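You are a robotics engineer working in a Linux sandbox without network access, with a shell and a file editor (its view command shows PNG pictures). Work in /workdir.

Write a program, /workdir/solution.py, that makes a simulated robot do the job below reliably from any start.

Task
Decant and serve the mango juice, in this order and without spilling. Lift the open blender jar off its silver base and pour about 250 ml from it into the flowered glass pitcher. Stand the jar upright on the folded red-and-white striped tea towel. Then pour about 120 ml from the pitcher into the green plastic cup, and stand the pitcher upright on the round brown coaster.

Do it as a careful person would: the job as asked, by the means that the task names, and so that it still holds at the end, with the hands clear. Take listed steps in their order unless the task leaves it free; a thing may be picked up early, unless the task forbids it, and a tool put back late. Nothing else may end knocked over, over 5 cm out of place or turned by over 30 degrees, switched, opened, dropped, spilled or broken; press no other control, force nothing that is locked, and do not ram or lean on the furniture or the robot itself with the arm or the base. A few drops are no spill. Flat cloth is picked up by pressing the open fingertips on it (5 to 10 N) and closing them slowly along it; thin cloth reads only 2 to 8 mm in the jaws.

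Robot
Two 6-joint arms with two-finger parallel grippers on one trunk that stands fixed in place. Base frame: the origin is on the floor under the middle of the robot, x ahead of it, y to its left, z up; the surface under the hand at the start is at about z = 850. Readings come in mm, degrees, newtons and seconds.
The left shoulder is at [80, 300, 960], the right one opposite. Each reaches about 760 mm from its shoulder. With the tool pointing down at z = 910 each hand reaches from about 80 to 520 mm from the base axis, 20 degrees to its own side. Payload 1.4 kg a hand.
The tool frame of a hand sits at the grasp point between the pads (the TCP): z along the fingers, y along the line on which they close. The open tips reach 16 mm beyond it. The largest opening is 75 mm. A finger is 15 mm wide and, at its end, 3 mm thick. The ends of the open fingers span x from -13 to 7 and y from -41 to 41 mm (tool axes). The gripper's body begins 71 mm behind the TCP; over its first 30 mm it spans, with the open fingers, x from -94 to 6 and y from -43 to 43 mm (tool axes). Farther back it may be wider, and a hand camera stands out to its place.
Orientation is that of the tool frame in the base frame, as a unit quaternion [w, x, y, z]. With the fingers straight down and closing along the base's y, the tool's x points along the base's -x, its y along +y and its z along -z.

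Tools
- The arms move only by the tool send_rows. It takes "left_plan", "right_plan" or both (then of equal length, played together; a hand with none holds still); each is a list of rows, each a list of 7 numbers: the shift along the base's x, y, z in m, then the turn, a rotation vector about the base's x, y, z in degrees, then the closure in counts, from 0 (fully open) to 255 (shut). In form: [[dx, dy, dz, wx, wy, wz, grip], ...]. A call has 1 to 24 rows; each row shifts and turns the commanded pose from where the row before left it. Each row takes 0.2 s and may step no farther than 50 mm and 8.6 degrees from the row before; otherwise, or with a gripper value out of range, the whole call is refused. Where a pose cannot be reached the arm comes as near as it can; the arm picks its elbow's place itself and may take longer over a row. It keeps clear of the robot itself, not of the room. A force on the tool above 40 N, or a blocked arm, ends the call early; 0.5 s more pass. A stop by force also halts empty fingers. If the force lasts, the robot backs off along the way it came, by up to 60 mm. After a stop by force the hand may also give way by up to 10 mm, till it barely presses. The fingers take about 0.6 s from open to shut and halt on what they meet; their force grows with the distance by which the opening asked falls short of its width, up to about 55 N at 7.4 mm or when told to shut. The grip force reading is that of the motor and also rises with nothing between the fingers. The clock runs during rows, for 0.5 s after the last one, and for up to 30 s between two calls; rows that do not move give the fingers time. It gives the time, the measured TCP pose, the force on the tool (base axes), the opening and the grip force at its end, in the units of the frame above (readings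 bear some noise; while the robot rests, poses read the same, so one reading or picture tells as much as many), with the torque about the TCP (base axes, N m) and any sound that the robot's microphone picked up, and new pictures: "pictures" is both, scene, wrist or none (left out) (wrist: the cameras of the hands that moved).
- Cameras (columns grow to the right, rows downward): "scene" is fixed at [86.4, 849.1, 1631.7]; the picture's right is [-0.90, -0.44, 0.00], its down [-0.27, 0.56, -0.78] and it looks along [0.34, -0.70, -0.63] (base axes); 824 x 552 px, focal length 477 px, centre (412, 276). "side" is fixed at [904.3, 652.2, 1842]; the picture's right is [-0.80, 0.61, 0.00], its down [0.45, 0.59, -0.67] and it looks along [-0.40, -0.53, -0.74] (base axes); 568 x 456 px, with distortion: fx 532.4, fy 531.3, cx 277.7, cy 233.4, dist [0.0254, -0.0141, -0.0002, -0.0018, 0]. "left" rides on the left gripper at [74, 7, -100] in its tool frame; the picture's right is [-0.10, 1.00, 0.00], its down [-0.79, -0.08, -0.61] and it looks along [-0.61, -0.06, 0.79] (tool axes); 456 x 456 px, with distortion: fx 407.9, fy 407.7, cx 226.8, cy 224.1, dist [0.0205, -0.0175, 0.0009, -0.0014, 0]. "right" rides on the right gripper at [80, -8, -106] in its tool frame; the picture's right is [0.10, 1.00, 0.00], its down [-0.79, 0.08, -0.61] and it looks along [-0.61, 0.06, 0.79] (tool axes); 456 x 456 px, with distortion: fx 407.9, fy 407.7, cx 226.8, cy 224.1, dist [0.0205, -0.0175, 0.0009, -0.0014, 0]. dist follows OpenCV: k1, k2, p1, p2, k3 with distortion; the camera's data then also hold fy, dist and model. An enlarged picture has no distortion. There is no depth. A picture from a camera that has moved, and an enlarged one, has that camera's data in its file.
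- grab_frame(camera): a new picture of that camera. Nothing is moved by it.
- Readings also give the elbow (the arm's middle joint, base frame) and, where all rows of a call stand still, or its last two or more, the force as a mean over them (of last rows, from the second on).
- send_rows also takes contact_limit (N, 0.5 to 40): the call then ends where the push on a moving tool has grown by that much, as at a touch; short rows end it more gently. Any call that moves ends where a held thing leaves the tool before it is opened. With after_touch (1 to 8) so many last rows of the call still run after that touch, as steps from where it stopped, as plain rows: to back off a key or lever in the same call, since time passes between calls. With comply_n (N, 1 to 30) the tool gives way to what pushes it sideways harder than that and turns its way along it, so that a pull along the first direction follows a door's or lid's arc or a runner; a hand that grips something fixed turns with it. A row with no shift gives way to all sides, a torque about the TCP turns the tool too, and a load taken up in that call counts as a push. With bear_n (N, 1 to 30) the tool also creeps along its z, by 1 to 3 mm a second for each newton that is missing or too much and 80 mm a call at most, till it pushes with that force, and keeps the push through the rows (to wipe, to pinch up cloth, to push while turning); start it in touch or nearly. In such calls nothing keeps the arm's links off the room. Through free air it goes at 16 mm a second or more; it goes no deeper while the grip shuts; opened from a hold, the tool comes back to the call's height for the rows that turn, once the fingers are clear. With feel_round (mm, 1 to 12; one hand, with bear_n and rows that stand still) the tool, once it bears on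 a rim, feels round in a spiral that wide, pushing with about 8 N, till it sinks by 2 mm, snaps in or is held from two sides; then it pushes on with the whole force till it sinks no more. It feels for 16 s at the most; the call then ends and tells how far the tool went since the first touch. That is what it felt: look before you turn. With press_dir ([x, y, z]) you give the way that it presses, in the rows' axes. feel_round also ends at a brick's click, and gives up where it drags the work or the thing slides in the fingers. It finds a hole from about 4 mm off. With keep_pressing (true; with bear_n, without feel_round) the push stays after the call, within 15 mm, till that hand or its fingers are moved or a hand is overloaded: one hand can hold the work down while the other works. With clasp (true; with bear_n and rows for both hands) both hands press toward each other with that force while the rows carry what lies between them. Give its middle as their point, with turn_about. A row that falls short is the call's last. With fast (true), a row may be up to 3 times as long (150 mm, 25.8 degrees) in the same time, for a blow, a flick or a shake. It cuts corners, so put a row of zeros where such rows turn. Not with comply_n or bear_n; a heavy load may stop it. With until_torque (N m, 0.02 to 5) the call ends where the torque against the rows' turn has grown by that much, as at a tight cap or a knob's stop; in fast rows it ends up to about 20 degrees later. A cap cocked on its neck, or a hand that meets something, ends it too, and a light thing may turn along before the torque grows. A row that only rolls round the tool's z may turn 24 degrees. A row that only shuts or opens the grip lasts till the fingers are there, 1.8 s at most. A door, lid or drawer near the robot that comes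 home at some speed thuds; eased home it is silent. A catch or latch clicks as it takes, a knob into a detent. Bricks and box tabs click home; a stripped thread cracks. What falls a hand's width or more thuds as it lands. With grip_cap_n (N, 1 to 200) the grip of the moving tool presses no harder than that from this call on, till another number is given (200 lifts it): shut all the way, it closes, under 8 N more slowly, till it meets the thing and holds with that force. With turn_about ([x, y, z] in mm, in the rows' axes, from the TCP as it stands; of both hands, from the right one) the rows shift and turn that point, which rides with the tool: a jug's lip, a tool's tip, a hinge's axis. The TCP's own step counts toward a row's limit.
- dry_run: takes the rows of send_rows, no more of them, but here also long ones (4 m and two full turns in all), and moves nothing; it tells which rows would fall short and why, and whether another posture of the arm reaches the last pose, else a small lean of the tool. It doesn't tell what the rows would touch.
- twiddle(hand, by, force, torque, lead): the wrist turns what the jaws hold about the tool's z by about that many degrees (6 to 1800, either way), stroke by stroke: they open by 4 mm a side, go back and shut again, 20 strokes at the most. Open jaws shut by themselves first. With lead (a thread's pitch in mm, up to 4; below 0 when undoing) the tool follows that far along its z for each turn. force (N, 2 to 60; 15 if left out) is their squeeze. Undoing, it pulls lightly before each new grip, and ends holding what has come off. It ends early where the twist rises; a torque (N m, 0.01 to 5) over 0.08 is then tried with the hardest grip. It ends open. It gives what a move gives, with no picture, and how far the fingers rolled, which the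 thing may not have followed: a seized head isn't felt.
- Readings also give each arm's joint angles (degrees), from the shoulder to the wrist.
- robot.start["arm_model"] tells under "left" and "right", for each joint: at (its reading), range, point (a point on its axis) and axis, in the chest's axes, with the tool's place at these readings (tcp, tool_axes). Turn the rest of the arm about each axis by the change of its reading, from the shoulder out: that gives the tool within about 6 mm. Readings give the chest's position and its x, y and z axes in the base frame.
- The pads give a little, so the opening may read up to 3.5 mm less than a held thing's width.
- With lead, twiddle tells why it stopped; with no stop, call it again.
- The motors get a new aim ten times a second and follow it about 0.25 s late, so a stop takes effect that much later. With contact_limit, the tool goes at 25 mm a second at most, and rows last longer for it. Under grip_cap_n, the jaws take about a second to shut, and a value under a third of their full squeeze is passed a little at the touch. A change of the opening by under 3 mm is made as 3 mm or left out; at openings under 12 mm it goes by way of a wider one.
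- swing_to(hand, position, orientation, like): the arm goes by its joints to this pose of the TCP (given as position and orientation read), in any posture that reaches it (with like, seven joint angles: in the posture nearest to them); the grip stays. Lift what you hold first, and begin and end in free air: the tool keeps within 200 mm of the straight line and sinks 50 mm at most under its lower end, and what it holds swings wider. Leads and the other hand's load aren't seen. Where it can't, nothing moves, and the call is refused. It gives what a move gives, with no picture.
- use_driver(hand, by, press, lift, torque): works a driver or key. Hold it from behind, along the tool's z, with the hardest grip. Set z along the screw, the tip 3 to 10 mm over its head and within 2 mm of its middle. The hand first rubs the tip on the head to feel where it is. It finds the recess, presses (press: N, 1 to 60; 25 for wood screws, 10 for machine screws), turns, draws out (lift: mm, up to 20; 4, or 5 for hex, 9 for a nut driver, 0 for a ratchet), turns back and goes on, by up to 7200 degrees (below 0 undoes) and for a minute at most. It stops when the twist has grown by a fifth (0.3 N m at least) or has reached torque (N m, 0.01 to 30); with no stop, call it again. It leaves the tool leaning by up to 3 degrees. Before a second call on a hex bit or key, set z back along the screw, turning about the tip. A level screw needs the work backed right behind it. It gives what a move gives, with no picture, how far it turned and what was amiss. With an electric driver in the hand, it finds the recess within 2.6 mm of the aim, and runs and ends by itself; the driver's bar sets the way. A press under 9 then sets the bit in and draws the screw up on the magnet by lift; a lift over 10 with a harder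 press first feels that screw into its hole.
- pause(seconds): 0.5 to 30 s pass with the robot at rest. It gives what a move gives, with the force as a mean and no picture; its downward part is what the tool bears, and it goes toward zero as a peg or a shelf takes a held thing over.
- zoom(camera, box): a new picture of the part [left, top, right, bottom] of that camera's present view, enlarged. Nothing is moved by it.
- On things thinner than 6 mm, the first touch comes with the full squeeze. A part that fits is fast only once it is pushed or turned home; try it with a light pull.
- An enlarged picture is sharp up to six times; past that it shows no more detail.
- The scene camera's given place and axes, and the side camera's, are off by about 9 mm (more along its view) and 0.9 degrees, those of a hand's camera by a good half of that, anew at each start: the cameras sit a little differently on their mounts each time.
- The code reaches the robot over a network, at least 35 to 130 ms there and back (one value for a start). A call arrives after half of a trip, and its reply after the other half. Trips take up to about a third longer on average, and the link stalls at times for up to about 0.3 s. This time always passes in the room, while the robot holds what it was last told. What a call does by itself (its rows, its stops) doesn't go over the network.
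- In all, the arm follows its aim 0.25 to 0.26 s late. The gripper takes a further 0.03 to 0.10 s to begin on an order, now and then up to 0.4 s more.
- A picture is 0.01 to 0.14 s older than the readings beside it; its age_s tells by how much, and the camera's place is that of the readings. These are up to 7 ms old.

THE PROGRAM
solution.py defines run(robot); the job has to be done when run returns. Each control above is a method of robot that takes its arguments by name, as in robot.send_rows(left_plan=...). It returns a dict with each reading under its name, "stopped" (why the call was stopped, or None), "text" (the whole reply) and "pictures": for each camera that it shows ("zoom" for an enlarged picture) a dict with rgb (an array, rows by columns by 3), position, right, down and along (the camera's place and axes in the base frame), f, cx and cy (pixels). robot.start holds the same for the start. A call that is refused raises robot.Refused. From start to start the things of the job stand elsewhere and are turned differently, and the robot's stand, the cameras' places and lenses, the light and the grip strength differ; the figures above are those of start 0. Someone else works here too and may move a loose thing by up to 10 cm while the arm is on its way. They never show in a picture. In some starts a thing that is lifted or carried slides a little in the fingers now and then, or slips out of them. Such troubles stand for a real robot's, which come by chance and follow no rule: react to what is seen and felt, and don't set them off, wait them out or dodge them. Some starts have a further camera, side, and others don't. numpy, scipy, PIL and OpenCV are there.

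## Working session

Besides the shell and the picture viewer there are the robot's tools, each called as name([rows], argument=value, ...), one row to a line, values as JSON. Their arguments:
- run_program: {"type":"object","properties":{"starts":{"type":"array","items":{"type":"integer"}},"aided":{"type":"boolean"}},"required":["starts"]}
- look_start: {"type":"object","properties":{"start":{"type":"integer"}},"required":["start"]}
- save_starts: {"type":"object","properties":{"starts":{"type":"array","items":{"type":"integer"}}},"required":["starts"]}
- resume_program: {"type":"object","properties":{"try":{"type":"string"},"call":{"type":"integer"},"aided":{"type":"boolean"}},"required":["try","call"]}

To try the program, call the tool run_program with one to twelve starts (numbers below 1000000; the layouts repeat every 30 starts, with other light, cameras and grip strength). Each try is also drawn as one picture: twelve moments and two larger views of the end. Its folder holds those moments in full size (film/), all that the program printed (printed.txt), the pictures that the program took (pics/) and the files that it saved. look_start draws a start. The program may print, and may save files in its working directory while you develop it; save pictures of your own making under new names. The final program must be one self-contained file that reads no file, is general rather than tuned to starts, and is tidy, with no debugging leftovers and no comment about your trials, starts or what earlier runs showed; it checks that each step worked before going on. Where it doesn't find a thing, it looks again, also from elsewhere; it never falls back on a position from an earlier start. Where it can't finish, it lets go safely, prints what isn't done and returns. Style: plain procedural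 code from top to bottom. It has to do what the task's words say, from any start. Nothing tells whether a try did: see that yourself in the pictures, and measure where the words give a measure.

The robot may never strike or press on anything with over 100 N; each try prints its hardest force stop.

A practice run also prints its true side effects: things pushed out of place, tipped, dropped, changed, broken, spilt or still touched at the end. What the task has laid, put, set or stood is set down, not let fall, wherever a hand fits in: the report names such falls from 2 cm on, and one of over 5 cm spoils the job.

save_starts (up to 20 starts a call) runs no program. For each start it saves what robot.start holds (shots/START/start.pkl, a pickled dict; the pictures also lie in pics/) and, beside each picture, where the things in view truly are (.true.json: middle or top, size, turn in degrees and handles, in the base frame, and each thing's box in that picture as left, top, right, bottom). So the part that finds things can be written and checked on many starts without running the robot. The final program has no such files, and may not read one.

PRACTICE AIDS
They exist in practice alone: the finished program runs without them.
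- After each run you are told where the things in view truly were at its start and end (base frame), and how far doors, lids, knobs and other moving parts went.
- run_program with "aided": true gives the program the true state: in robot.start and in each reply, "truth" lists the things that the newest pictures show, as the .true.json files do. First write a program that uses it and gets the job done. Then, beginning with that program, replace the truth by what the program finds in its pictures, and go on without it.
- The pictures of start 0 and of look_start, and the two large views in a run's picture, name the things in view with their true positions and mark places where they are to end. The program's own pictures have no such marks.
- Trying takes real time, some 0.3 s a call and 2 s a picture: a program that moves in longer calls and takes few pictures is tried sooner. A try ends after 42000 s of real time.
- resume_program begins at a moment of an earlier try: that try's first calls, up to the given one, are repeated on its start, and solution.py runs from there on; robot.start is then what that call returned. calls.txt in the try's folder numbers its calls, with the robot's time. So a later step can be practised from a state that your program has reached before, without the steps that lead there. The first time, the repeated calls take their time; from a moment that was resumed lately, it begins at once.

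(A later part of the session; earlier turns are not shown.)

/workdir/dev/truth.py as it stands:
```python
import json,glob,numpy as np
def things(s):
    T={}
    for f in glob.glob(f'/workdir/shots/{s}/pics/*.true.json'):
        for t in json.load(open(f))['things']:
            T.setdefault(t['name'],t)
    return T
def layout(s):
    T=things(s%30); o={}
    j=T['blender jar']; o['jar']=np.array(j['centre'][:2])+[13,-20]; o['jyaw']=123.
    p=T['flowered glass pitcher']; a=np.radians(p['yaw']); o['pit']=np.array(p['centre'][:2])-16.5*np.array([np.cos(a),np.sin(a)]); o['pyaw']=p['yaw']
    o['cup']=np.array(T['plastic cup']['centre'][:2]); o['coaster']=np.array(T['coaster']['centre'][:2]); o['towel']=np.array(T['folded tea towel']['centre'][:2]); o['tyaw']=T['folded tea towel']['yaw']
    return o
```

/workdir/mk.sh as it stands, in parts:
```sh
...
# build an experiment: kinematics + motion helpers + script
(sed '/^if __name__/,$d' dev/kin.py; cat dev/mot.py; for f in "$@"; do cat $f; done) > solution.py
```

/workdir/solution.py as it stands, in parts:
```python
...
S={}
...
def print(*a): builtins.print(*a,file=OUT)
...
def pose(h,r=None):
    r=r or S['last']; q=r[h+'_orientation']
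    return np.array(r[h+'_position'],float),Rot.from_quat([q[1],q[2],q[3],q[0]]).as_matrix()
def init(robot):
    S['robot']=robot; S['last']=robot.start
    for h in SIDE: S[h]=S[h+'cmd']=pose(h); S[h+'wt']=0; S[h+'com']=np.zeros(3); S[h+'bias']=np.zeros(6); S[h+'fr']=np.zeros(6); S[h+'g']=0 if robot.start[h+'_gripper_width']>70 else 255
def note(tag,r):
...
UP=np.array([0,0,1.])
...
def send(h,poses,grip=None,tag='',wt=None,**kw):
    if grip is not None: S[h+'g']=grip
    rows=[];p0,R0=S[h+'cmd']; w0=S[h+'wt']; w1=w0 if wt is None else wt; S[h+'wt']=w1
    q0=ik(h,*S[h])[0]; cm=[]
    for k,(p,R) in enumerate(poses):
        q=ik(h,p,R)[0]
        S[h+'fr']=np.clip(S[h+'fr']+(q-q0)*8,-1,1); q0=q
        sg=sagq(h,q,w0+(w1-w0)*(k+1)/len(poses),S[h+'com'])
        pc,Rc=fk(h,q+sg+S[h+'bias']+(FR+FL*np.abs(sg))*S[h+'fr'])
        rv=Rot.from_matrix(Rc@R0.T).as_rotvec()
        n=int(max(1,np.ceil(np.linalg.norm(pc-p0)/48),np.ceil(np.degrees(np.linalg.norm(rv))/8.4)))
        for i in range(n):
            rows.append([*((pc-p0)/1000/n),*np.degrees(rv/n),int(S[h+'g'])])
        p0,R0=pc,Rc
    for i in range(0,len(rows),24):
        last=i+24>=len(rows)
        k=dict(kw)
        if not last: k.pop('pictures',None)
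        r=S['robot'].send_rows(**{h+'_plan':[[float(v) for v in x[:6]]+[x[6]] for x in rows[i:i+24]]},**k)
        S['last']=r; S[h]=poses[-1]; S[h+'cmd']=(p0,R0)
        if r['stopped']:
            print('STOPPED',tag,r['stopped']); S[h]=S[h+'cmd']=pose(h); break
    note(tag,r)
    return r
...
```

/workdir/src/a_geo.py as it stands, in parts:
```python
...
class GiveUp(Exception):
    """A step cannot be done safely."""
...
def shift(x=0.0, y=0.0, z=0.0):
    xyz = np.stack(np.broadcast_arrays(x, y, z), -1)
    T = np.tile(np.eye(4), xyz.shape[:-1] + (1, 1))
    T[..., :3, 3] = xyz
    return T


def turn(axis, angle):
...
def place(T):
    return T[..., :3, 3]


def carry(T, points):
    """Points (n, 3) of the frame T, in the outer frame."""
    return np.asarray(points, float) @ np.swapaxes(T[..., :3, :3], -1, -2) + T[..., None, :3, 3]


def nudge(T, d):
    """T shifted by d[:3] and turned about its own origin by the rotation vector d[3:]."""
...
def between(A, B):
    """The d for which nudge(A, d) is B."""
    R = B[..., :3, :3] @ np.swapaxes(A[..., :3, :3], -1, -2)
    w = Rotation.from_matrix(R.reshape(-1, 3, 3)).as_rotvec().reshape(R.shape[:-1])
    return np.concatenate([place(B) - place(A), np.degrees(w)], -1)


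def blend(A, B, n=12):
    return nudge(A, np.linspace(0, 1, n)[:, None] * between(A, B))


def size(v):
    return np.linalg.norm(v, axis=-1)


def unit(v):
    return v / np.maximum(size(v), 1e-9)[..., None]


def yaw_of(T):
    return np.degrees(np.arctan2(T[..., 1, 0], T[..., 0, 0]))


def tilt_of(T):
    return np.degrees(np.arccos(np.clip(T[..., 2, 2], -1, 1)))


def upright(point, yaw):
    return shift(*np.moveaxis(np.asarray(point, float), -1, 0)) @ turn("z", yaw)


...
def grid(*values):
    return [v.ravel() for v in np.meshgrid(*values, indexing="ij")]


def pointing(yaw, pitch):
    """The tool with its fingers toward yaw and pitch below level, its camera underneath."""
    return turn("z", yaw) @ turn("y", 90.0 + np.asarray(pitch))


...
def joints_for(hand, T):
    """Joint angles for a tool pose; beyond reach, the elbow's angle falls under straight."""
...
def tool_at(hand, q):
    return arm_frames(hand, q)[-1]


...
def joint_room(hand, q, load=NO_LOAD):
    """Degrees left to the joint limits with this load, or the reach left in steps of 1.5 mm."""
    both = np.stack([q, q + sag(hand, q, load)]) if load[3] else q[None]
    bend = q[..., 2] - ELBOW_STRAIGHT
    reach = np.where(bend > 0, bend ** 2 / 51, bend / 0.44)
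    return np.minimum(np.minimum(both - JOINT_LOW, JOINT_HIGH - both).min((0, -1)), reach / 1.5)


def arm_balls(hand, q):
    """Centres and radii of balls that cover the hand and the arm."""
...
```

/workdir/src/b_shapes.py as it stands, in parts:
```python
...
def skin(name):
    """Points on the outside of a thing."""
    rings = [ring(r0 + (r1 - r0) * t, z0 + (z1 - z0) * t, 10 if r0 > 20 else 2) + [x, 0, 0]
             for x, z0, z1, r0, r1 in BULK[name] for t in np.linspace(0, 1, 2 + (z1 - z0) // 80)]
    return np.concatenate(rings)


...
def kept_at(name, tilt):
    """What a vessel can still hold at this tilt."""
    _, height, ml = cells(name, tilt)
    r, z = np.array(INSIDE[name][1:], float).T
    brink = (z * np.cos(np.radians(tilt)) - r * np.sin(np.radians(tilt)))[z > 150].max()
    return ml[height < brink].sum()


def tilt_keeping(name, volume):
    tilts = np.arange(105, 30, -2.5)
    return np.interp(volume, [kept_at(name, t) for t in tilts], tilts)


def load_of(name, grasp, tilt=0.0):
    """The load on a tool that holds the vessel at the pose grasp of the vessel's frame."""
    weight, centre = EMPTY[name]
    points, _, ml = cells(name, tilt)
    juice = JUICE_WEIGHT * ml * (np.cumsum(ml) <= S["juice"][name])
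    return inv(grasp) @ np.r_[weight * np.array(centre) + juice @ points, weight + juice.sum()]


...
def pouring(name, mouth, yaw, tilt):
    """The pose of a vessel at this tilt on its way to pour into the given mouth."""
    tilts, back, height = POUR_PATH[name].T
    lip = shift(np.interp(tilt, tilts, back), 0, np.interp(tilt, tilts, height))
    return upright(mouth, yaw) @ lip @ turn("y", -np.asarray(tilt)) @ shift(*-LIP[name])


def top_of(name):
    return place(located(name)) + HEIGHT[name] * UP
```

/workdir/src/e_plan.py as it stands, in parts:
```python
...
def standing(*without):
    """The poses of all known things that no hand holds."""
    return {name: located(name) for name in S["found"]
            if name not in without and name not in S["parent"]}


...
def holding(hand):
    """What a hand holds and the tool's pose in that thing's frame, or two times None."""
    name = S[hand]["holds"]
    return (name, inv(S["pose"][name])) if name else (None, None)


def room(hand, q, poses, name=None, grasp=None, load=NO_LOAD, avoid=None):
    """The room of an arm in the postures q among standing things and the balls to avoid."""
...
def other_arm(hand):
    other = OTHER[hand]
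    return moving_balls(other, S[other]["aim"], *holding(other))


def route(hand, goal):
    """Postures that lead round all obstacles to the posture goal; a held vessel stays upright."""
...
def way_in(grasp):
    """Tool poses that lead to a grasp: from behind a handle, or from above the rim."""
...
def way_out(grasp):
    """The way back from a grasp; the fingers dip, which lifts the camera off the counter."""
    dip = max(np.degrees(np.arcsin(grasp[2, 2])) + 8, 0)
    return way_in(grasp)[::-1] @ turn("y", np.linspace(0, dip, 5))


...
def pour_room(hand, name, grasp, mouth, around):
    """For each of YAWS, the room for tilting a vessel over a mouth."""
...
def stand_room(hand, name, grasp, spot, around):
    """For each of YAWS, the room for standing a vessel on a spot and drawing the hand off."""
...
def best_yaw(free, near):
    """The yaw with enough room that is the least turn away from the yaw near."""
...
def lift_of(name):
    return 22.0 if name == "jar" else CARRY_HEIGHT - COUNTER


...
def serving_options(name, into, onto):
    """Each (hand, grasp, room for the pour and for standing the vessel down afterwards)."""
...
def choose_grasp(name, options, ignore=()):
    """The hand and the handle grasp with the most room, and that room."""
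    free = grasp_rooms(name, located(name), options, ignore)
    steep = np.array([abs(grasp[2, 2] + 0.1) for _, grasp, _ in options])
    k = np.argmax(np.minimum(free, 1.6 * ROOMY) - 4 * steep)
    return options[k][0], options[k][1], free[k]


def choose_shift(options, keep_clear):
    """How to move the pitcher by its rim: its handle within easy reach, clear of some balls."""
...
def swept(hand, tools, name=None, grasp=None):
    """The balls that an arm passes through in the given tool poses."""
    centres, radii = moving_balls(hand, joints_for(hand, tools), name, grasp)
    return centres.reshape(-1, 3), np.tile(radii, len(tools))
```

```bash
cd /workdir && cat > src/c_know.py <<'E'
# ---------------------------------------------------------------- what is known, and how well
#
# One Kalman filter holds the poses of the things, the errors of the cameras and the errors of
# the arms' readings.  A pose may hang on a parent: a hand's camera or a held vessel on the true
# tool, and that on the tool's reading.

def spread(mm, degrees):
    return np.r_[np.broadcast_to(mm, 3), np.broadcast_to(degrees, 3)].astype(float)


def standing_spread(mm, yaw):
    return spread([mm, mm, 0.3], [0.1, 0.1, yaw])


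def block(name):
    k = 6 * S["order"].index(name)
    return slice(k, k + 6)


def believe(name, T, sigma, parent=None):
    """Start a pose afresh, with the given standard deviations."""
    if name not in S["order"]:
        S["order"].append(name)
        S["cov"] = np.pad(S["cov"], (0, 6))
    S["pose"][name] = T
    S["parent"].pop(name, None)
    if parent:
        S["parent"][name] = parent
    S["cov"][block(name)] = S["cov"][:, block(name)] = 0
    doubt(name, sigma)


def doubt(name, sigma):
    S["cov"][block(name), block(name)] += np.diag(sigma ** 2)


def located(name, dx=None):
    """A pose in the base frame, optionally for a change dx of the filter's state."""
    if name is None:
        return np.eye(4)
    T = S["pose"][name]
    if dx is not None and name in S["order"]:
        T = nudge(T, dx[..., block(name)])
    return located(S["parent"].get(name), dx) @ T


def seen_from(frame, name):
    """A pose in another frame, and its derivative by the filter's state."""
    dx = np.eye(len(S["cov"])) * 0.01
    T = inv(located(frame)) @ located(name)
    return T, between(T, inv(located(frame, dx)) @ located(name, dx)).T / 0.01


def hang(name, parent):
    """Let a thing move with another frame from now on."""
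    T, H = seen_from(parent, name)
    F = np.eye(len(S["cov"]))
    F[block(name)] = H
    S["cov"], S["pose"][name] = F @ S["cov"] @ F.T, T
    S["parent"].pop(name, None)
    if parent:
        S["parent"][name] = parent


def correct(H, residual, noise):
    """Take in the measurement H dx = residual, which has the covariance noise."""
    P = S["cov"]
    gain = np.linalg.solve(H @ P @ H.T + noise, H @ P).T
    S["cov"] = P - gain @ H @ P
    S["cov"] = (S["cov"] + S["cov"].T) / 2
    dx = gain @ residual
    for name in S["order"]:
        S["pose"][name] = nudge(S["pose"][name], dx[block(name)])


def camera_pose(picture):
    T = shift(*picture["position"])
    axes = np.array([picture["right"], picture["down"], picture["along"]], float).T
    T[:3, :3] = Rotation.from_matrix(axes).as_matrix()
    return T


def reading(reply, hand):
    w, x, y, z = reply[hand + "_orientation"]
    T = shift(*reply[hand + "_position"])
    T[:3, :3] = Rotation.from_quat([x, y, z, w]).as_matrix()
    return T


def take_readings(reply):
    """Follow the arms' readings; their errors grow less certain as they move."""
    for hand in HANDS:
        T = reading(reply, hand)
        step = between(S["pose"][hand + " reading"], T)
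        way = size(step[:3]) / 400 + size(step[3:]) / 60
        if way > 0.004:
            doubt(hand, spread(3.0, 1.8) * np.sqrt(min(way, 1.0)))
        S["pose"][hand + " reading"], S[hand]["width"] = T, reply[hand + "_gripper_width"]


def begin(robot):
    S.clear()
    S.update(robot=robot, random=np.random.default_rng(1), pose={}, parent={}, order=[], found=[],
             cov=np.zeros((0, 0)), lens={}, juice={"jar": 400.0, "pitcher": 0.0, "cup": 0.0})
    for hand in HANDS:
        T = S["pose"][hand + " reading"] = reading(robot.start, hand)
        S[hand] = dict(aim=joints_for(hand, T), command=T, trim=np.zeros(6), lag=np.zeros(6),
                       load=NO_LOAD, holds=None, opening=75.0, width=75.0)
        believe(hand, np.eye(4), spread(5.0, 2.5), hand + " reading")
    for camera, picture in robot.start["pictures"].items():
        S["lens"][camera] = dict(picture, size=np.array(picture["rgb"].shape[1::-1]))
        if camera in HANDS:
            believe(camera + " camera", inv(located(camera)) @ camera_pose(picture), spread(3.0, 0.4), camera)
        else:
            believe(camera + " camera", camera_pose(picture), spread(7.0, 0.7))


E
cat > src/d_move.py <<'E'
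# ---------------------------------------------------------------- moving a soft arm

def send(hand, postures, loads):
    """One call: command the postures, each beyond its aim by the sag and the friction."""
    arm, rows = S[hand], []
    grip = int(round(255 * (1 - arm["opening"] / 75)))
    for q, load in zip(postures, loads):
        arm["lag"] = np.clip(arm["lag"] + 8 * (q - arm["aim"]), -1, 1)
        bend = sag(hand, q, load)
        lead = (FRICTION + FRICTION_PER_SAG * np.abs(bend)) * arm["lag"]
        command = tool_at(hand, np.clip(q + bend + lead + arm["trim"], JOINT_LOW, JOINT_HIGH))
        step = between(arm["command"], command)
        parts = int(max(size(step[:3]) / 49, size(step[3:]) / 8.5)) + 1
        rows += [[*map(float, step / parts * [0.001, 0.001, 0.001, 1, 1, 1]), grip]] * parts
        arm.update(aim=q, load=load, command=command)
    for k in range(0, len(rows), 24):
        reply = S["robot"].send_rows(**{hand + "_plan": rows[k:k + 24]})
        take_readings(reply)
        if reply["stopped"]:
            arm.update(aim=posture(hand), command=located(hand + " reading"))
            raise GiveUp(f"the {hand} arm was stopped: {reply['stopped']}")


def posture(hand):
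    return joints_for(hand, located(hand + " reading"))


def follow(hand, path, pace=1.0, load=None, rows=2):
    """Ease along a path of postures, while the load changes to the given one."""
    arm = S[hand]
    path = np.vstack([arm["aim"], path])
    tools = tool_at(hand, path)
    steps = between(tools[:-1], tools[1:])
    way = np.r_[0, np.cumsum(np.maximum(size(steps[:, :3]) / 22, size(steps[:, 3:]) / 4) / pace + 1e-6)]
    calls = int(way[-1] / 22) + 1
    rows = max(int(way[-1] / calls) + 2, rows)
    t = np.linspace(0, 1, rows + 1)[1:]
    first, last = arm["load"], arm["load"] if load is None else load
    for k in range(calls):
        share = (k + t - 0.4 * np.sin(2 * np.pi * t) / (2 * np.pi)) / calls
        postures = np.stack([np.interp(share * way[-1], way, joint) for joint in path.T], -1)
        send(hand, postures, first + share[:, None] * (last - first))


def reading_for(hand, T):
    """What the tool will read when it truly is at the pose T."""
    return T @ inv(S["pose"][hand])


def slide(hand, tools, **how):
    """Move the true tool through the given poses on straight lines."""
    corners = np.concatenate([tool_at(hand, S[hand]["aim"])[None], reading_for(hand, tools).reshape(-1, 4, 4)])
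    line = np.concatenate([blend(A, B, 7)[1:] for A, B in zip(corners, corners[1:])])
    follow(hand, joints_for(hand, line), **how)


def travel(hand, T):
    """Take the true tool to the pose T, round whatever is in the way."""
    follow(hand, route(hand, joints_for(hand, reading_for(hand, T))), 0.9 if S[hand]["holds"] else 1.4)


def settle(hand, mm=1.5):
    """Trim the command until the arm reads what it aims at."""
    arm = S[hand]
    for _ in range(3):
        off = between(located(hand + " reading"), tool_at(hand, arm["aim"]))
        if size(off[:3]) < mm and size(off[3:]) < 0.4 * mm:
            return
        arm["trim"] = np.clip(arm["trim"] + 0.7 * (arm["aim"] - posture(hand)), -6, 6)
        follow(hand, arm["aim"])


def relax(hand):
    """Aim at where the arm is, so that it pushes no more than its load needs."""
    S[hand].update(aim=posture(hand), trim=np.zeros(6), lag=np.zeros(6))


def set_jaws(hand, opening):
    S[hand]["opening"] = opening
    follow(hand, S[hand]["aim"], rows=5)


def wait(seconds):
    take_readings(S["robot"].pause(seconds=seconds))


E
cat > src/f_view.py <<'E'
# ---------------------------------------------------------------- pictures and viewpoints

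# Corners of a finger in the tool frame, y counted outward from its pad.
FINGER = np.array([[-4, -1, 21], [-4, 5, 21], [7, 11, -17], [7, 48, -62], [-75, -3, -66], [-14, -3, 8]])
PALM = np.array([[8, -70, -61], [8, 70, -61], [8, 70, -85], [8, -70, -85]])


def project(view, points):
    """Pixels of points given in the camera's frame."""
    return points[..., :2] / np.maximum(points[..., 2:], 1) * view["f"] + [view["cx"], view["cy"]]


def own_fingers(view, hand, width):
    """A mask of where a hand hides the view of its own camera."""
    mask = np.zeros(view["size"][::-1], np.uint8)
    for part in [PALM] + [(FINGER + [0, width / 2, 0]) * [1, side, 1] for side in (1, -1)]:
        pixels = project(view, carry(inv(S["pose"][hand + " camera"]), part))
        cv2.fillPoly(mask, [cv2.convexHull(pixels.astype(np.int32))], 1)
    return mask


def blockers(camera, *without):
    """Balls round the arms and the opaque things that may hide something from a camera."""
    balls = [arm_balls(hand, posture(hand)) for hand in HANDS if hand != camera]
    for name, T in standing(*without).items():
        if name in ("blender", "cup", "jar"):
            _, _, top, low, high = BULK[name][0]
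            z = np.linspace(0.3, 0.8, 3) * HEIGHT[name]
            balls.append((carry(T, z[:, None] * UP), np.full(3, min(low, high, 85))))
    return np.concatenate([c for c, _ in balls]), np.concatenate([r for _, r in balls])


def hidden(eye, points, balls):
    """Which points (n, 3) lie behind a ball as seen from each eye (..., 3)."""
    rays, offsets = points - eye[..., None, :], balls[0] - eye[..., None, :]
    along = unit(rays) @ np.swapaxes(offsets, -1, -2)
    aside = (offsets ** 2).sum(-1)[..., None, :] - along ** 2
    return ((aside < balls[1] ** 2) & (along > 0) & (along < size(rays)[..., None] - balls[1] / 2)).any(-1)


def in_sight(camera, poses, points, balls):
    """Which points a camera would see from each of the poses."""
    lens = S["lens"][camera]
    local = carry(inv(poses), points)
    pixels = project(lens, local).astype(int)
    seen = (local[..., 2] > 50) & (pixels > 12).all(-1) & (pixels < lens["size"] - 12).all(-1)
    if camera in HANDS:
        pixels = np.clip(pixels, 0, lens["size"] - 1)
        seen &= own_fingers(lens, camera, 75)[pixels[..., 1], pixels[..., 0]] == 0
    return seen & ~hidden(place(poses), points, balls)


def viewpoint(hand, points, elevation, distance, avoid=None, names=(), merit=None):
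    """A tool pose from which the hand's camera sees the points well, clear of the balls to avoid."""
    rng, n = S["random"], 9000
    middle = (points.min(0) + points.max(0)) / 2
    rise, far = rng.normal(elevation, 9, n), distance * rng.uniform(0.85, 1.45, n)
    cameras = (shift(*middle) @ turn("z", rng.uniform(-150, 150, n)) @ turn("y", rise) @ shift(-far)
               @ turn("y", 90) @ turn("z", 90 + rng.uniform(-125, 125, n))
               @ turn("x", rng.normal(-7, 7, n)) @ turn("y", rng.normal(0, 5, n)))
    tools = cameras @ inv(S["pose"][hand + " camera"])
    q = joints_for(hand, tools)
    wrist = carry(tools, WRIST_IN_TOOL[None])[:, 0] - ARM_ROOT * [1, HANDS[hand], 1]
    keep = np.flatnonzero((joint_room(hand, q) > 7) & (size(wrist[:, :2]) > 150) & (wrist[:, 0] > 20))[:900]
    others = other_arm(hand)
    if avoid is not None:
        others = tuple(np.concatenate(pair) for pair in zip(others, avoid))
    keep = keep[room(hand, q[keep], standing(), avoid=(others[0], others[1] + 25)) > 7]
    if not len(keep):
        return None
    balls = blockers(hand, *names)
    if avoid is not None:
        solid = avoid[1] > 25
        balls = tuple(np.concatenate([a, b[solid]]) for a, b in zip(balls, avoid))
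    score = in_sight(hand, cameras[keep], points, balls).mean(-1)
    score -= ((rise[keep] - elevation) / 40) ** 2 + 0.25 * far[keep] / distance
    score -= size(q[keep] - S[hand]["aim"]) / 1500
    if merit:
        score += merit(place(cameras[keep]))
    return tools[keep[np.argmax(score)]]


def snap(camera, points=None, margin=30.0):
    """A picture from a camera, enlarged round the given points; None if they are out of view."""
    lens = S["lens"][camera]
    low, high = np.zeros(2), lens["size"]
    if points is not None:
        local = carry(inv(located(camera + " camera")), points)
        pixels = project(lens, local)
        pad = margin * lens["f"] / max(local[:, 2].mean(), 50)
        low, high = np.clip([pixels.min(0) - pad, pixels.max(0) + pad], 0, lens["size"])
        if (high - low).min() < 25:
            return None
    reply = S["robot"].zoom(camera=camera, box=[int(v) for v in (*low, *high)])
    view = reply["pictures"]["zoom"]
    return dict(view, camera=camera, size=np.array(view["rgb"].shape[1::-1]))


def outline_of(*names):
    return np.concatenate([carry(located(name), skin(name.split()[0])) for name in names])


E
cat > src/h_task.py <<'E'
# ---------------------------------------------------------------- the steps of the job

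JAW_GAP = 42.0      # the opening for going round a handle or a rim


def rest_pose(hand):
    return shift(290, 430 * HANDS[hand], 1230) @ pointing(15 * HANDS[hand], 35)


def raise_arms():
    """Lift both hands straight up out of the things, then draw them back."""
    for hand in HANDS:
        start = located(hand)
        x, y, z = place(start)
        pitches, path = np.arange(90, 15, -5), []
        for height in np.linspace(z + 40, COUNTER + 290, 6):
            tools = shift(x, y, height) @ pointing(0, pitches)
            wanted = np.interp(height, [COUNTER + 130, COUNTER + 290], [90, 45])
            fit = np.minimum(joint_room(hand, joints_for(hand, tools)), 4) - np.abs(pitches - wanted) / 50
            path.append(tools[np.argmax(fit)])
        slide(hand, np.array(path + [rest_pose(hand)]), pace=1.4)


def move_to_look(hand, points, elevation, distance, **how):
    """Bring an empty hand's camera to where it sees the points; tells whether it could."""
    for _ in range(3):
        tool = viewpoint(hand, points, elevation, distance, **how)
        if tool is None:
            distance *= 1.15
            continue
        try:
            path = route(hand, joints_for(hand, reading_for(hand, tool)))
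        except GiveUp:
            continue
        S[hand]["opening"] = 75.0
        follow(hand, path, 1.4)
        return True
    return False


def rest(hand):
    if size(place(located(hand)) - place(rest_pose(hand))) > 40:
        travel(hand, rest_pose(hand))


def reach_grasp(hand, name, grasp):
    """Guide the open jaws round a grasp by the hand's camera; False if the vessel has moved."""
    planned = located(name)
    way = way_in(grasp)
    S[hand]["opening"] = 75.0
    travel(hand, planned @ way[0])
    for stop in (0, 0, 2, 4):
        if stop == 2:
            set_jaws(hand, JAW_GAP)
        slide(hand, located(name) @ way[max(stop - 1, 0):stop + 1], pace=0.45)
        settle(hand)
        sure = look([hand], name)
        moved = between(planned, located(name))
        if (stop == 0 and not sure) or size(moved[:3]) > 35 or size(moved[3:]) > 20:
            slide(hand, planned @ way[stop::-1], pace=0.5)
            return False
    slide(hand, located(name) @ grasp, pace=0.3)
    settle(hand)
    return True


def grip_and_lift(hand, name, height):
    """Shut the jaws, take over the vessel's weight and raise it; False if they hold nothing."""
    set_jaws(hand, 0.0)
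    if not 1.5 < S[hand]["width"] < 22:
        return False
    relax(hand)
    doubt(name, spread(2.0, 2.0))
    hang(name, hand)
    S[hand]["holds"] = name
    slide(hand, shift(z=3) @ located(hand), load=load_of(name, holding(hand)[1]), rows=8)
    slide(hand, shift(z=height) @ tool_at(hand, S[hand]["aim"]) @ S["pose"][hand], pace=0.25)
    doubt(name, spread(4.0, 3.0))
    return True


def put(hand, pose, **how):
    """Move the held vessel through the given poses."""
    slide(hand, pose @ holding(hand)[1], **how)


def let_go(hand, spot, grasp):
    """Lower the held vessel till the spot bears it, open the jaws and draw the hand off."""
    name = S[hand]["holds"]
    down = upright(spot, yaw_of(located(name)))
    put(hand, shift(z=-8) @ down, pace=0.15)
    follow(hand, S[hand]["aim"], load=NO_LOAD, rows=8)
    relax(hand)
    set_jaws(hand, JAW_GAP)
    believe(name, upright([*place(located(name))[:2], spot[2]], yaw_of(located(name))), standing_spread(10, 8))
    S[hand]["holds"] = None
    slide(hand, located(hand) @ inv(grasp) @ way_out(grasp), pace=0.45)


def shift_pitcher(options, keep_clear):
    """Take the pitcher by its rim, and turn and shift it just over the counter."""
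    hand, grasp, goal = choose_shift(options, keep_clear)
    rest(OTHER[hand])
    if not reach_grasp(hand, "pitcher", grasp):
        return
    start = located("pitcher")
    if grip_and_lift(hand, "pitcher", 14):
        put(hand, shift(z=16) @ blend(start, goal, 6), pace=0.5)
        let_go(hand, place(goal), grasp)
    else:
        set_jaws(hand, JAW_GAP)
        slide(hand, start @ way_out(grasp), pace=0.5)
    inspect("pitcher", hand)


def inspect(name, hand):
    """Look closely at a standing thing with a hand's camera and with the fixed ones."""
    move_to_look(hand, outline_of(name), 35 if name == "pitcher" else 20, 340, names=[name])
    look(fixed_cameras() + [hand], name)


def fixed_cameras():
    return [camera for camera in S["lens"] if camera not in HANDS]


def ready_pitcher():
    """See to it that the pitcher's handle can be reached and that it leaves room for the jar."""
    options, keep_clear = serving_options("pitcher", "cup", "coaster"), None
    if S["juice"]["pitcher"] == 0:
        hand, grasp, _ = choose_grasp("jar", serving_options("jar", "pitcher", "towel"), ["pitcher"])
        keep_clear = swept(hand, located("jar") @ way_in(grasp))
    for wanted in (5.5, 4, 3, TIGHT) if keep_clear else (TIGHT, TIGHT, 0):
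        beside = gap(*keep_clear, {"pitcher": located("pitcher")}) / 2.5 if keep_clear else ROOMY
        if min(choose_grasp("pitcher", options)[2], beside) >= wanted:
            return
        shift_pitcher(options, keep_clear)


def pick_up(name, into, onto):
    """Lift a vessel by its handle; gives the hand and its grasp."""
    for _ in range(4):
        ready_pitcher()
        hand, grasp, free = choose_grasp(name, serving_options(name, into, onto))
        if free < -3:
            raise GiveUp(f"the handle of the {name} is out of reach")
        rest(OTHER[hand])
        inspect(name, hand)
        start = located(name)
        if not reach_grasp(hand, name, grasp):
            continue
        if grip_and_lift(hand, name, lift_of(name)):
            return hand, grasp
        set_jaws(hand, JAW_GAP)
        slide(hand, start @ way_out(grasp), pace=0.5)
    raise GiveUp(f"could not grip the {name}")


def clear_of_blender(hand):
    """Bring the jar up and toward the arm's root, off the blender."""
    jar = located("jar")
    inward = 60 * unit((ARM_ROOT * [1, HANDS[hand], 1] - place(located(hand))) * [1, 1, 0])
    put(hand, shift(*np.array([inward * 0.2 + 8 * UP, inward + 28 * UP]).T) @ jar, pace=0.3)


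def pour(hand, name, into, amount):
    """Tilt the held vessel over another until that has got the amount."""
    watcher, grasp = OTHER[hand], holding(hand)[1]
    around = standing("towel", "coaster")
    yaw = best_yaw(pour_room(hand, name, grasp, top_of(into), around), yaw_of(located(name)))
    onset = tilt_keeping(name, S["juice"][name])
    sweep = swept(hand, pouring(name, top_of(into), yaw, np.arange(0, 100, 15)) @ grasp, name, grasp)
    travel(hand, pouring(name, top_of(into), yaw, 0) @ grasp)
    watch_pour(watcher, name, into, pouring(name, top_of(into), yaw, onset), sweep)
    cameras = fixed_cameras() + [watcher]

    def tilt_to(tilt, pace):
        tilts = np.linspace(S["tilt"], tilt, 2 + int(abs(tilt - S["tilt"]) / 10))[1:]
        put(hand, pouring(name, top_of(into), yaw, tilts), pace=pace,
            load=load_of(name, holding(hand)[1], tilt))
        S["tilt"] = tilt

    S["tilt"] = 0.0
    look(cameras, into, name)
    for tilt in (onset - 30, onset - 14, onset - 7):
        tilt_to(tilt, 0.6)
        settle(hand, 3)
        look(cameras, into, name)
    start = S["juice"][name]
    for step in range(40):
        tilt_to(S["tilt"] + (2 if S["juice"][into] < amount - 90 else 1), 0.15)
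        wait(1.5)
        view = snap(watcher, outline_of(name, into))
        see(view, name)
        S["juice"][into] = juice_in(view, into, start)
        S["juice"][name] = start - S["juice"][into]
        if S["juice"][into] > amount - 10:
            break
    tilt_to(S["tilt"] - 8, 0.4)
    wait(2)
    look(cameras, into, name)
    snap(watcher, outline_of(into))
    tilt_to(45, 0.5)
    tilt_to(0, 0.7)


def watch_pour(hand, name, into, pose, sweep):
    """Place the free hand's camera to see the lip, the mouth under it and the juice."""
    source = carry(pose, skin(name)[skin(name)[:, 2] > 100])
    points = np.concatenate([source, outline_of(into), outline_of(into)])
    across = pose[:3, 1]

    def merit(eyes):
        return -0.25 * np.maximum(-unit(eyes - top_of(into)) @ unit(pose[:3, 2] * [1, 1, 0]), -0.2)

    if into == "cup":
        return move_to_look(hand, points, 48, 330, avoid=sweep, names=[into], merit=merit)
    return move_to_look(hand, points, 15, 420, avoid=sweep, names=[into], merit=merit)


def stand(hand, name, onto, grasp):
    """Stand the held vessel upright on the middle of a flat thing."""
    watcher, held = OTHER[hand], holding(hand)[1]
    rest(watcher)
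    around = standing("towel", "coaster")
    yaw = best_yaw(stand_room(hand, name, held, top_of(onto), around), yaw_of(located(name)))
    column = shift(z=np.array([0, 70, CARRY_HEIGHT - top_of(onto)[2]])) @ upright(top_of(onto), yaw)
    travel(hand, column[-1] @ held)
    points = np.concatenate([carry(shift(z=30) @ column[0], skin(name)), outline_of(onto)])
    move_to_look(watcher, points, 25, 400, avoid=swept(hand, column @ held, name, held))
    cameras = fixed_cameras() + [watcher]
    look(cameras, onto)
    for height in (60, 22):
        put(hand, shift(z=height) @ upright(top_of(onto), yaw), pace=0.5)
        settle(hand, 2.5)
        look(cameras, name)
    put(hand, shift(z=14) @ upright(top_of(onto), yaw), pace=0.3)
    settle(hand, 2.5)
    let_go(hand, top_of(onto), grasp)
    look(cameras, name)
    rest(watcher)
    rest(hand)


def run(robot):
    begin(robot)
    todo = ["pour from the jar into the pitcher", "stand the jar on the towel",
            "pour from the pitcher into the cup", "stand the pitcher on the coaster"]
    try:
        raise_arms()
        survey()
        for name, into, onto, amount in (("jar", "pitcher", "towel", JAR_POUR),
                                         ("pitcher", "cup", "coaster", CUP_POUR)):
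            hand, grasp = pick_up(name, into, onto)
            if name == "jar":
                clear_of_blender(hand)
            pour(hand, name, into, amount)
            todo.pop(0)
            stand(hand, name, onto, grasp)
            todo.pop(0)
    except GiveUp as why:
        print(f"Stopped: {why}. Not done: {'; '.join(todo)}.")
E
cat > dev/stub.py <<'E'
def see(view,name):
    if view is None: return False
    T=truth_pose(name)
    if T is None: return False
    p=S['parent'].get(name); S['pose'][name]=inv(located(p))@T
    return True
def look(cameras,*names):
    ok=False
    for c in cameras:
        v=snap(c,outline_of(*names),45)
        for n in names: ok=see(v,n)
    return ok
def juice_in(view,into,start):
    name='jar' if into=='pitcher' else 'pitcher'
    return max(S['juice'][into],start-kept_at(name,tilt_of(located(name))))
def survey():
    for c in fixed_cameras(): snap(c)
    for n in ('jar','pitcher','cup','coaster','towel'):
        believe(n,truth_pose(n,True),standing_spread(5,5)); S['found'].append(n)
    xy=place(located('jar'))[:2]
    for n,d in [('blender',(0,0))]+[(f'glass {i}',d) for i,d in enumerate([(-155,-330),(-165,-450),(-150,-570),(-140,-700)])]:
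        believe(n,upright([*(xy+d),850],0),standing_spread(5,5)); S['found'].append(n)
    for c in fixed_cameras():
        for n in ('jar','pitcher','cup','towel'): snap(c,outline_of(n),80)
    for h in HANDS:
        for y in (380,120):
            x,yy=grid([400,520,650],[-150,0,150]); pts=np.stack([x,yy+y*HANDS[h],0*x+900],-1)
            move_to_look(h,pts,45,480); snap(h)
        rest(h)
    inspect('pitcher','left' if located('pitcher')[1,3]>0 else 'right')
E
cat > dev/dbg.py <<'E'


# ======== development wrapper
import pickle, copy, time, io, traceback, builtins
from scipy.optimize import least_squares
NAMES={'jar':'blender jar','pitcher':'flowered glass pitcher','cup':'plastic cup','coaster':'coaster','towel':'folded tea towel'}
OBJ={'jar':([24,0,116],[104.8,0,150]),'pitcher':([16.5,0,108],[90.5,0,140])}
D={'truth':{},'fresh':{},'log':[],'out':io.StringIO(),'calls':0,'pics':0,'t':0}
def dprint(*a): builtins.print(f"[{D['calls']} t{D['t']:.0f}]",*a,file=D['out'])
def pose_of_truth(name,t):
    if name not in OBJ: return upright([*t['centre'][:2],850],t['yaw'])
    c,hd=[np.array(x,float) for x in OBJ[name]]; d=np.array(t['handles'][0])-t['centre']
    if t['tilt']==0:
        T=upright([0,0,0],t['yaw']); T[:3,3]=t['centre']-T[:3,:3]@c; T[2,3]=t['foot_top_z'][0]; return T
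    best=None
    for ti in (t['tilt'],-t['tilt']):
      for dy in((0,) if abs(ti)<60 else (0,90,180,270)):
        R0=turn('z',t['yaw']+dy)@turn('y',-ti)
        def f(v):
            R=nudge(R0,np.r_[0,0,0,v])[:3,:3]
            return np.r_[R@(hd-c)-d,(np.degrees(np.arccos(R[2,2]))-t['tilt'])*1.5,100*(R[:2,0]-np.hypot(*R[:2,0])*turn('z',t['yaw'])[:2,0])]
        s=least_squares(f,np.zeros(3)+.5)
        if best is None or s.cost<best[0]: best=(s.cost,nudge(R0,np.r_[0,0,0,s.x]))
    T=best[1]; T[:3,3]=t['centre']-T[:3,:3]@c
    return T
def truth_pose(name,any_age=False):
    t=D['truth' if any_age else 'fresh'].get(NAMES.get(name))
    return None if t is None else pose_of_truth(name,t)
def snapshot(): return copy.deepcopy({k:v for k,v in S.items() if k not in('robot','lens','random')})
class Spy:
    def __init__(s,robot): s.r=robot; s.start=robot.start; s.Refused=robot.Refused; s.note(robot.start)
    def note(s,r):
        if r.get('truth'): D['fresh']={t['name']:t for t in r['truth']}; D['truth'].update(D['fresh'])
        D['t']=r.get('time_s',D['t'])
    def __getattr__(s,m):
        def call(**kw):
            r=getattr(s.r,m)(**kw); D['calls']+=1; s.note(r)
            e={'call':D['calls'],'m':m,'stack':[f.name for f in traceback.extract_stack()[:-1] if f.name in globals()],'reply':{k:v for k,v in r.items() if k not in('text','pictures','arm_model')}}
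            if m=='zoom':
                D['pics']+=1; p=dict(r['pictures']['zoom']); p['png']=cv2.imencode('.png',p.pop('rgb'))[1]; e.update(view=p,camera=kw['camera'],S=snapshot())
            else: e['arms']={h:{k:S[h][k] for k in('aim','command','load','trim','holds')} for h in HANDS}
            D['log'].append(e); return r
        return call
def traced(f):
    def g(*a,**k):
        dprint('>',f.__name__,*[x for x in a if isinstance(x,(str,int,float))]); r=f(*a,**k)
        if isinstance(r,(bool,np.bool_)) and not r: dprint('<',f.__name__,r)
        return r
    return g
for _n in 'reach_grasp grip_and_lift let_go shift_pitcher inspect pick_up pour stand move_to_look survey'.split(): globals()[_n]=traced(globals()[_n])
_run=run
def run(robot):
    t0=time.process_time(); t1=time.time()
    try: _run(Spy(robot))
    finally:
        dprint('cpu',round(time.process_time()-t0),'real',round(time.time()-t1),'pics',D['pics'])
        pickle.dump({'log':D['log'],'lens':{c:{k:v for k,v in l.items() if k!='rgb'} for c,l in S['lens'].items()}},open('log.pkl','wb')); open('out.txt','w').write(D['out'].getvalue())
E
cat > dev/stub2.py <<'E'
_grip=grip_and_lift
def grip_and_lift(hand,name,height):
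    r=_grip(hand,name,height); dprint('   width',S[hand]['width'],'qerr',(posture(hand)-S[hand]['aim']).round(1)); return r
_see=see
def see(view,name):
    a=located(name); r=_see(view,name); d=between(a,located(name))
    if view is not None and (size(d[:3])>3 or size(d[3:])>2): dprint('   see',view['camera'],name,d.round(0),'tilt',tilt_of(located(name)).round(1))
    return r
E
cat > mk2.sh <<'E'
#!/bin/bash
cat src/[a-f]_*.py dev/stub.py src/h_task.py dev/dbg.py dev/stub2.py > solution.py
E
chmod +x mk2.sh; ./mk2.sh
cat > dev/fake.py <<'E'
"kinematic stand-in for the robot, to shake out the planning"
import sys,pickle,json,glob,os; sys.path.insert(0,'dev')
exec(open('solution.py').read())
from truth import things
class Fake:
    class Refused(Exception): pass
    def __init__(s,k):
        s.start=pickle.load(open(f'/workdir/shots/{k}/start.pkl','rb')); s.start['truth']=list(things(k).values()); s.t=0
    def reply(s):
        r={'stopped':None,'time_s':s.t}
        for h in HANDS:
            T=tool_at(h,S[h]['aim']); q=Rotation.from_matrix(T[:3,:3]).as_quat()
            r.update({h+'_position':place(T),h+'_orientation':[q[3],*q[:3]],h+'_gripper_width':max(S[h]['opening'],12)})
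        return r
    def send_rows(s,**k):
        (h,rows),=k.items(); h=h[:-5]; s.t+=.2*len(rows)+.5
        return s.reply()
    def pause(s,seconds): s.t+=seconds; return s.reply()
    def zoom(s,camera,box): return dict(s.reply(),pictures={'zoom':dict(rgb=np.zeros((4,4,3),np.uint8))})
_tp=truth_pose
def truth_pose(n,a=False): return _tp(n,True) if a else located(n)
_send=send
def send(h,P,L):
    n,g=holding(h); 
    f=room(h,P,standing('towel','coaster','blender' if n=='jar' else ''),n,g,NO_LOAD,other_arm(h)).min(); st=[x.name for x in traceback.extract_stack()]
    if f<0 and not {'reach_grasp','grip_and_lift','let_go'}&set(st): print('   tight',h,round(f,1),round(joint_room(h,P).min(),1),st[-5:-2])
    if np.abs(np.diff(np.vstack([S[h]['aim'],P]),axis=0)).max()>15: print('   jump',h,st[-5:-2])
    _send(h,P,L)
os.chdir('/tmp')
for k in map(int,sys.argv[1:]):
    D.update(truth={},log=[],out=io.StringIO(),calls=0,pics=0); run(Fake(k)); o=D['out'].getvalue().splitlines()
    print(k,o[-1],[l for l in o if '<' in l or 'shift' in l])
E
python3 dev/fake.py 0 1 3 13
```

```text
   jump left ['stand', 'rest', 'travel']
0 [235 t303] cpu 6 real 5 pics 108 ['[26 t34] > shift_pitcher']
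1 [219 t286] cpu 5 real 4 pics 96 ['[26 t32] > shift_pitcher', '[165 t216] < move_to_look False']
3 [205 t252] cpu 4 real 4 pics 97 ['[188 t231] < move_to_look False']
13 [236 t298] cpu 5 real 4 pics 108 ['[27 t37] > shift_pitcher']
```

```bash
cd /workdir && python3 dev/fake.py $(seq 0 29) 2>&1 | cut -c1-200
```

```text
   jump left ['stand', 'rest', 'travel']
0 [235 t303] cpu 6 real 5 pics 108 ['[26 t34] > shift_pitcher']
1 [219 t286] cpu 5 real 4 pics 96 ['[26 t32] > shift_pitcher', '[165 t216] < move_to_look False']
2 [216 t279] cpu 4 real 4 pics 101 []
3 [205 t252] cpu 4 real 4 pics 97 ['[188 t231] < move_to_look False']
4 [201 t258] cpu 4 real 4 pics 92 ['[142 t181] < move_to_look False']
5 [209 t260] cpu 4 real 3 pics 101 []
6 [235 t289] cpu 5 real 5 pics 108 ['[27 t37] > shift_pitcher']
7 [234 t293] cpu 5 real 5 pics 108 ['[27 t36] > shift_pitcher']
8 [228 t283] cpu 5 real 5 pics 107 ['[27 t35] > shift_pitcher', '[120 t147] < move_to_look False']
9 [231 t286] cpu 5 real 5 pics 108 ['[26 t34] > shift_pitcher']
10 [210 t262] cpu 4 real 4 pics 101 []
11 [234 t293] cpu 5 real 5 pics 108 ['[28 t39] > shift_pitcher']
12 [188 t237] cpu 4 real 4 pics 85 ['[140 t173] < move_to_look False', '[171 t215] < move_to_look False']
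13 [236 t298] cpu 5 real 4 pics 108 ['[27 t37] > shift_pitcher']
14 [226 t279] cpu 5 real 5 pics 104 ['[27 t36] > shift_pitcher', '[210 t262] < move_to_look False']
15 [211 t261] cpu 4 real 4 pics 101 []
16 [223 t289] cpu 6 real 5 pics 96 ['[28 t37] > shift_pitcher', '[168 t215] < move_to_look False']
17 [239 t307] cpu 5 real 5 pics 108 ['[27 t36] > shift_pitcher']
18 [229 t278] cpu 5 real 5 pics 108 ['[27 t37] > shift_pitcher']
19 [231 t276] cpu 5 real 5 pics 108 ['[27 t35] > shift_pitcher']
20 [233 t288] cpu 5 real 5 pics 108 ['[27 t35] > shift_pitcher']
21 [208 t256] cpu 4 real 4 pics 101 []
22 [206 t259] cpu 4 real 4 pics 97 ['[99 t120] < move_to_look False']
23 [228 t281] cpu 5 real 5 pics 107 ['[27 t35] > shift_pitcher', '[121 t153] < move_to_look False']
24 [207 t253] cpu 5 real 4 pics 101 []
25 [210 t258] cpu 4 real 4 pics 101 []
   jump left ['stand', 'rest', 'travel']
26 [233 t293] cpu 5 real 5 pics 108 ['[27 t36] > shift_pitcher']
27 [193 t243] cpu 4 real 4 pics 88 ['[142 t180] < move_to_look False', '[173 t224] < move_to_look False']
28 [233 t288] cpu 5 real 5 pics 108 ['[27 t37] > shift_pitcher']
29 [238 t298] cpu 5 real 5 pics 108 ['[27 t35] > shift_pitcher']
```

```bash
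cd /workdir && python3 - <<'E'
s=open('src/f_view.py').read()
a=s.index("def viewpoint"); b=s.index("def snap")
s=s[:a]+'''def viewpoints(hand, points, elevation, distance, avoid=None, names=(), facing=None):
    """The best few tool poses from which a hand's camera sees the points.

    They keep clear of the balls to avoid, and rather look against the direction facing."""
    rng, n = S["random"], 14000
    root = ARM_ROOT * [1, HANDS[hand], 1]
    eyes = root + rng.uniform([60, -520, -40], [600, 520, 520], (n, 3))
    ray = (points.min(0) + points.max(0)) / 2 - eyes
    rise = np.degrees(np.arcsin(-unit(ray)[:, 2]))
    cameras = (upright(eyes, np.degrees(np.arctan2(ray[:, 1], ray[:, 0]))) @ turn("y", 90 + rise)
               @ turn("z", 90 + rng.uniform(-125, 125, n))
               @ turn("x", rng.normal(-6, 7, n)) @ turn("y", rng.normal(0, 5, n)))
    tools = cameras @ inv(S["pose"][hand + " camera"])
    q = joints_for(hand, tools)
    score = -((rise - elevation) / 40) ** 2 - 0.8 * np.log(size(ray) / distance) ** 2 - size(ray) / 3000
    score -= size(q - S[hand]["aim"]) / 1500
    if facing is not None:
        score -= 0.25 * np.maximum(unit(ray) @ facing, -0.2)
    wrist = carry(tools, WRIST_IN_TOOL[None])[:, 0] - root
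    keep = np.flatnonzero((joint_room(hand, q) > 6) & (size(wrist[:, :2]) > 130) & (wrist[:, 0] > 0))
    keep = keep[np.argsort(-score[keep])[:1500]]
    others, balls = other_arm(hand), blockers(hand, *names)
    if avoid is not None:
        others = tuple(np.concatenate(pair) for pair in zip(others, avoid))
        balls = tuple(np.concatenate([a, b[avoid[1] > 25]]) for a, b in zip(balls, avoid))
    clear = [room(hand, part, standing(), avoid=(others[0], others[1] + 20)) > 6 for part in np.array_split(q[keep], 8)]
    keep = keep[np.concatenate(clear)][:400]
    score = score[keep] + 1.5 * in_sight(hand, cameras[keep], points, balls).mean(-1)
    return tools[keep[np.argsort(-score)[:6]]]


'''+s[b:]
open('src/f_view.py','w').write(s)
s=open('src/h_task.py').read()
s=s.replace('''    for _ in range(3):
        tool = viewpoint(hand, points, elevation, distance, **how)
        if tool is None:
            distance *= 1.15
            continue
        try:''','''    for tool in viewpoints(hand, points, elevation, distance, **how):
        try:''')
a=s.index("    across = pose"); b=s.index("def stand(")
s=s[:a]+'''    elevation, distance = (48, 330) if into == "cup" else (15, 420)
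    return move_to_look(hand, points, elevation, distance, avoid=sweep, names=[into],
                        facing=unit(pose[:3, 2] * [1, 1, 0]))


'''+s[b:]
open('src/h_task.py','w').write(s)
s=open('dev/fake.py').read()
s=s.replace("os.chdir('/tmp')","""_m=move_to_look
def move_to_look(h,P,e,d,**k):
    r=_m(h,P,e,d,**k)
    if 'avoid' in k:
        C=located(h+' camera'); ray=P.mean(0)-place(C); D['v']+=f" | {h[0]} {r and ''}vis{in_sight(h,C,P,tuple(np.concatenate([a,b[k['avoid'][1]>25]]) for a,b in zip(blockers(h,*k.get('names',())),k['avoid']))).mean():.2f} el{np.degrees(np.arcsin(-unit(ray)[2])):.0f} d{size(ray):.0f}"
    return r
os.chdir('/tmp')""").replace("D.update(truth","D.update(v='',truth").replace("print(k,o[-1],[l for l in o if '<' in l or 'shift' in l])","print(k,D['v'],[l for l in o if '<' in l] or '')")
open('dev/fake.py','w').write(s)
E
./mk2.sh; python3 dev/fake.py $(seq 0 29) 2>&1 | cut -c1-200
```

```text
0  | r vis0.95 el20 d484 | r vis0.97 el22 d530 | l vis0.92 el45 d417 | l vis0.94 el27 d301 
1  | l vis0.97 el19 d521 | l vis0.61 el22 d416 | l vis0.97 el32 d553 | l vis0.94 el26 d410 
2  | r vis0.95 el18 d465 | r vis0.99 el20 d487 | l vis0.84 el28 d450 | l vis0.69 el15 d450 
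3  | r vis0.94 el23 d482 | r vis0.91 el31 d436 | l vis0.84 el24 d526 | l Falsevis0.00 el38 d400 ['[185 t221] < move_to_look False']
4  | r vis0.98 el26 d494 | r vis0.95 el24 d444 | r vis0.84 el23 d492 | r vis0.83 el25 d347 
5  | r vis0.92 el17 d470 | r vis0.92 el20 d413 | r vis0.96 el53 d375 | r vis1.00 el20 d421 
6  | r vis0.96 el21 d497 | r vis0.92 el27 d414 | r vis0.96 el52 d320 | r vis1.00 el20 d377 
7  | r vis0.94 el16 d427 | r vis0.93 el27 d456 | r vis0.96 el57 d371 | r vis1.00 el18 d413 
8  | l vis0.97 el18 d539 | l Falsevis0.01 el45 d351 | l vis0.80 el29 d526 | l vis0.70 el25 d422 ['[120 t151] < move_to_look False']
9  | r vis0.92 el25 d459 | r vis0.96 el21 d397 | r vis0.96 el51 d305 | r vis1.00 el21 d451 
10  | r vis0.91 el22 d411 | r vis0.99 el19 d517 | r vis0.96 el54 d373 | r vis1.00 el20 d355 
   jump left ['stand', 'rest', 'travel']
11  | r vis0.97 el23 d493 | r vis0.99 el18 d472 | l vis0.79 el32 d511 | l vis0.73 el21 d374 
12  | r vis0.95 el21 d485 | r vis0.91 el23 d453 | l vis0.84 el20 d388 | l vis0.49 el6 d369 
13  | r vis0.90 el22 d449 | r vis0.99 el27 d452 | l vis0.88 el13 d433 | l vis0.41 el13 d419 
14  | r vis0.92 el25 d479 | r vis0.97 el24 d469 | l vis0.99 el48 d382 | l vis0.90 el29 d326 
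15  | r vis0.94 el16 d456 | r vis1.00 el24 d557 | r vis0.97 el47 d360 | r vis0.99 el21 d370 
16  | r vis0.94 el17 d466 | r vis0.99 el21 d525 | r vis0.87 el23 d502 | r vis0.88 el13 d381 
17  | r vis0.91 el26 d456 | r vis0.92 el28 d440 | r vis0.96 el50 d411 | r vis1.00 el16 d386 
18  | r vis0.97 el16 d479 | r vis0.99 el19 d455 | l vis0.96 el45 d345 | l vis0.94 el23 d357 
19  | r vis0.97 el21 d525 | r vis0.99 el18 d633 | r vis0.97 el49 d336 | r vis1.00 el23 d343 
20  | r vis0.96 el21 d519 | r vis0.92 el25 d519 | r vis0.85 el25 d542 | r vis0.95 el26 d413 
   jump left ['stand', 'rest', 'travel']
21  | r vis0.94 el19 d500 | r vis0.96 el21 d459 | l vis0.82 el29 d445 | l vis0.48 el14 d456 
22  | l vis0.94 el21 d513 | l Falsevis0.00 el40 d384 | l vis0.80 el34 d529 | l vis0.68 el27 d453 ['[98 t116] < move_to_look False']
23  | l vis0.97 el13 d534 | l Falsevis0.00 el46 d346 | l vis0.80 el34 d450 | l vis0.38 el15 d431 ['[121 t152] < move_to_look False']
24  | r vis0.93 el26 d460 | r vis0.99 el26 d483 | l vis0.80 el27 d438 | l vis0.67 el15 d366 
25  | r vis0.94 el19 d474 | r vis0.93 el30 d531 | l vis0.94 el54 d367 | l vis1.00 el18 d354 
26  | r vis0.92 el27 d442 | r vis0.95 el26 d476 | r vis0.95 el52 d351 | r vis1.00 el21 d446 
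   jump left ['stand', 'rest', 'travel']
27  | r vis0.94 el21 d484 | r vis0.93 el19 d526 | l vis0.87 el21 d460 | l Falsevis0.00 el43 d358 ['[189 t241] < move_to_look False']
28  | r vis0.97 el22 d485 | r vis0.95 el25 d470 | l vis0.97 el50 d353 | l vis1.00 el21 d335 
29  | l vis0.96 el25 d535 | l vis0.68 el29 d361 | l vis0.92 el33 d586 | l vis0.95 el23 d410 
```

```bash
cd /workdir && cat > /tmp/p.py <<'E'
s=open('dev/fake.py').read()
s=s.replace("os.chdir('/tmp')","""_r=route
def route(h,g):
    try: return _r(h,g)
    except GiveUp:
        n,gr=holding(h); print('  route fail',h,S[h]['aim'].round(),g.round(),room(h,np.stack([S[h]['aim'],g]),standing(),n,gr,NO_LOAD,other_arm(h)).round(1),place(located(h)).round(),place(tool_at(h,g)).round(),place(located(OTHER[h])).round()); raise
os.chdir('/tmp')""")
open('dev/fake.py','w').write(s)
E
python3 /tmp/p.py; python3 dev/fake.py 3 8 | cut -c1-220
```

```text
3  | r vis0.94 el23 d482 | r vis0.91 el31 d436 | l vis0.84 el24 d526 | l Falsevis0.00 el38 d400 ['[185 t221] < move_to_look False']
8  | l vis0.97 el18 d539 | l Falsevis0.01 el45 d351 | l vis0.80 el29 d526 | l vis0.70 el25 d422 ['[120 t151] < move_to_look False']
```

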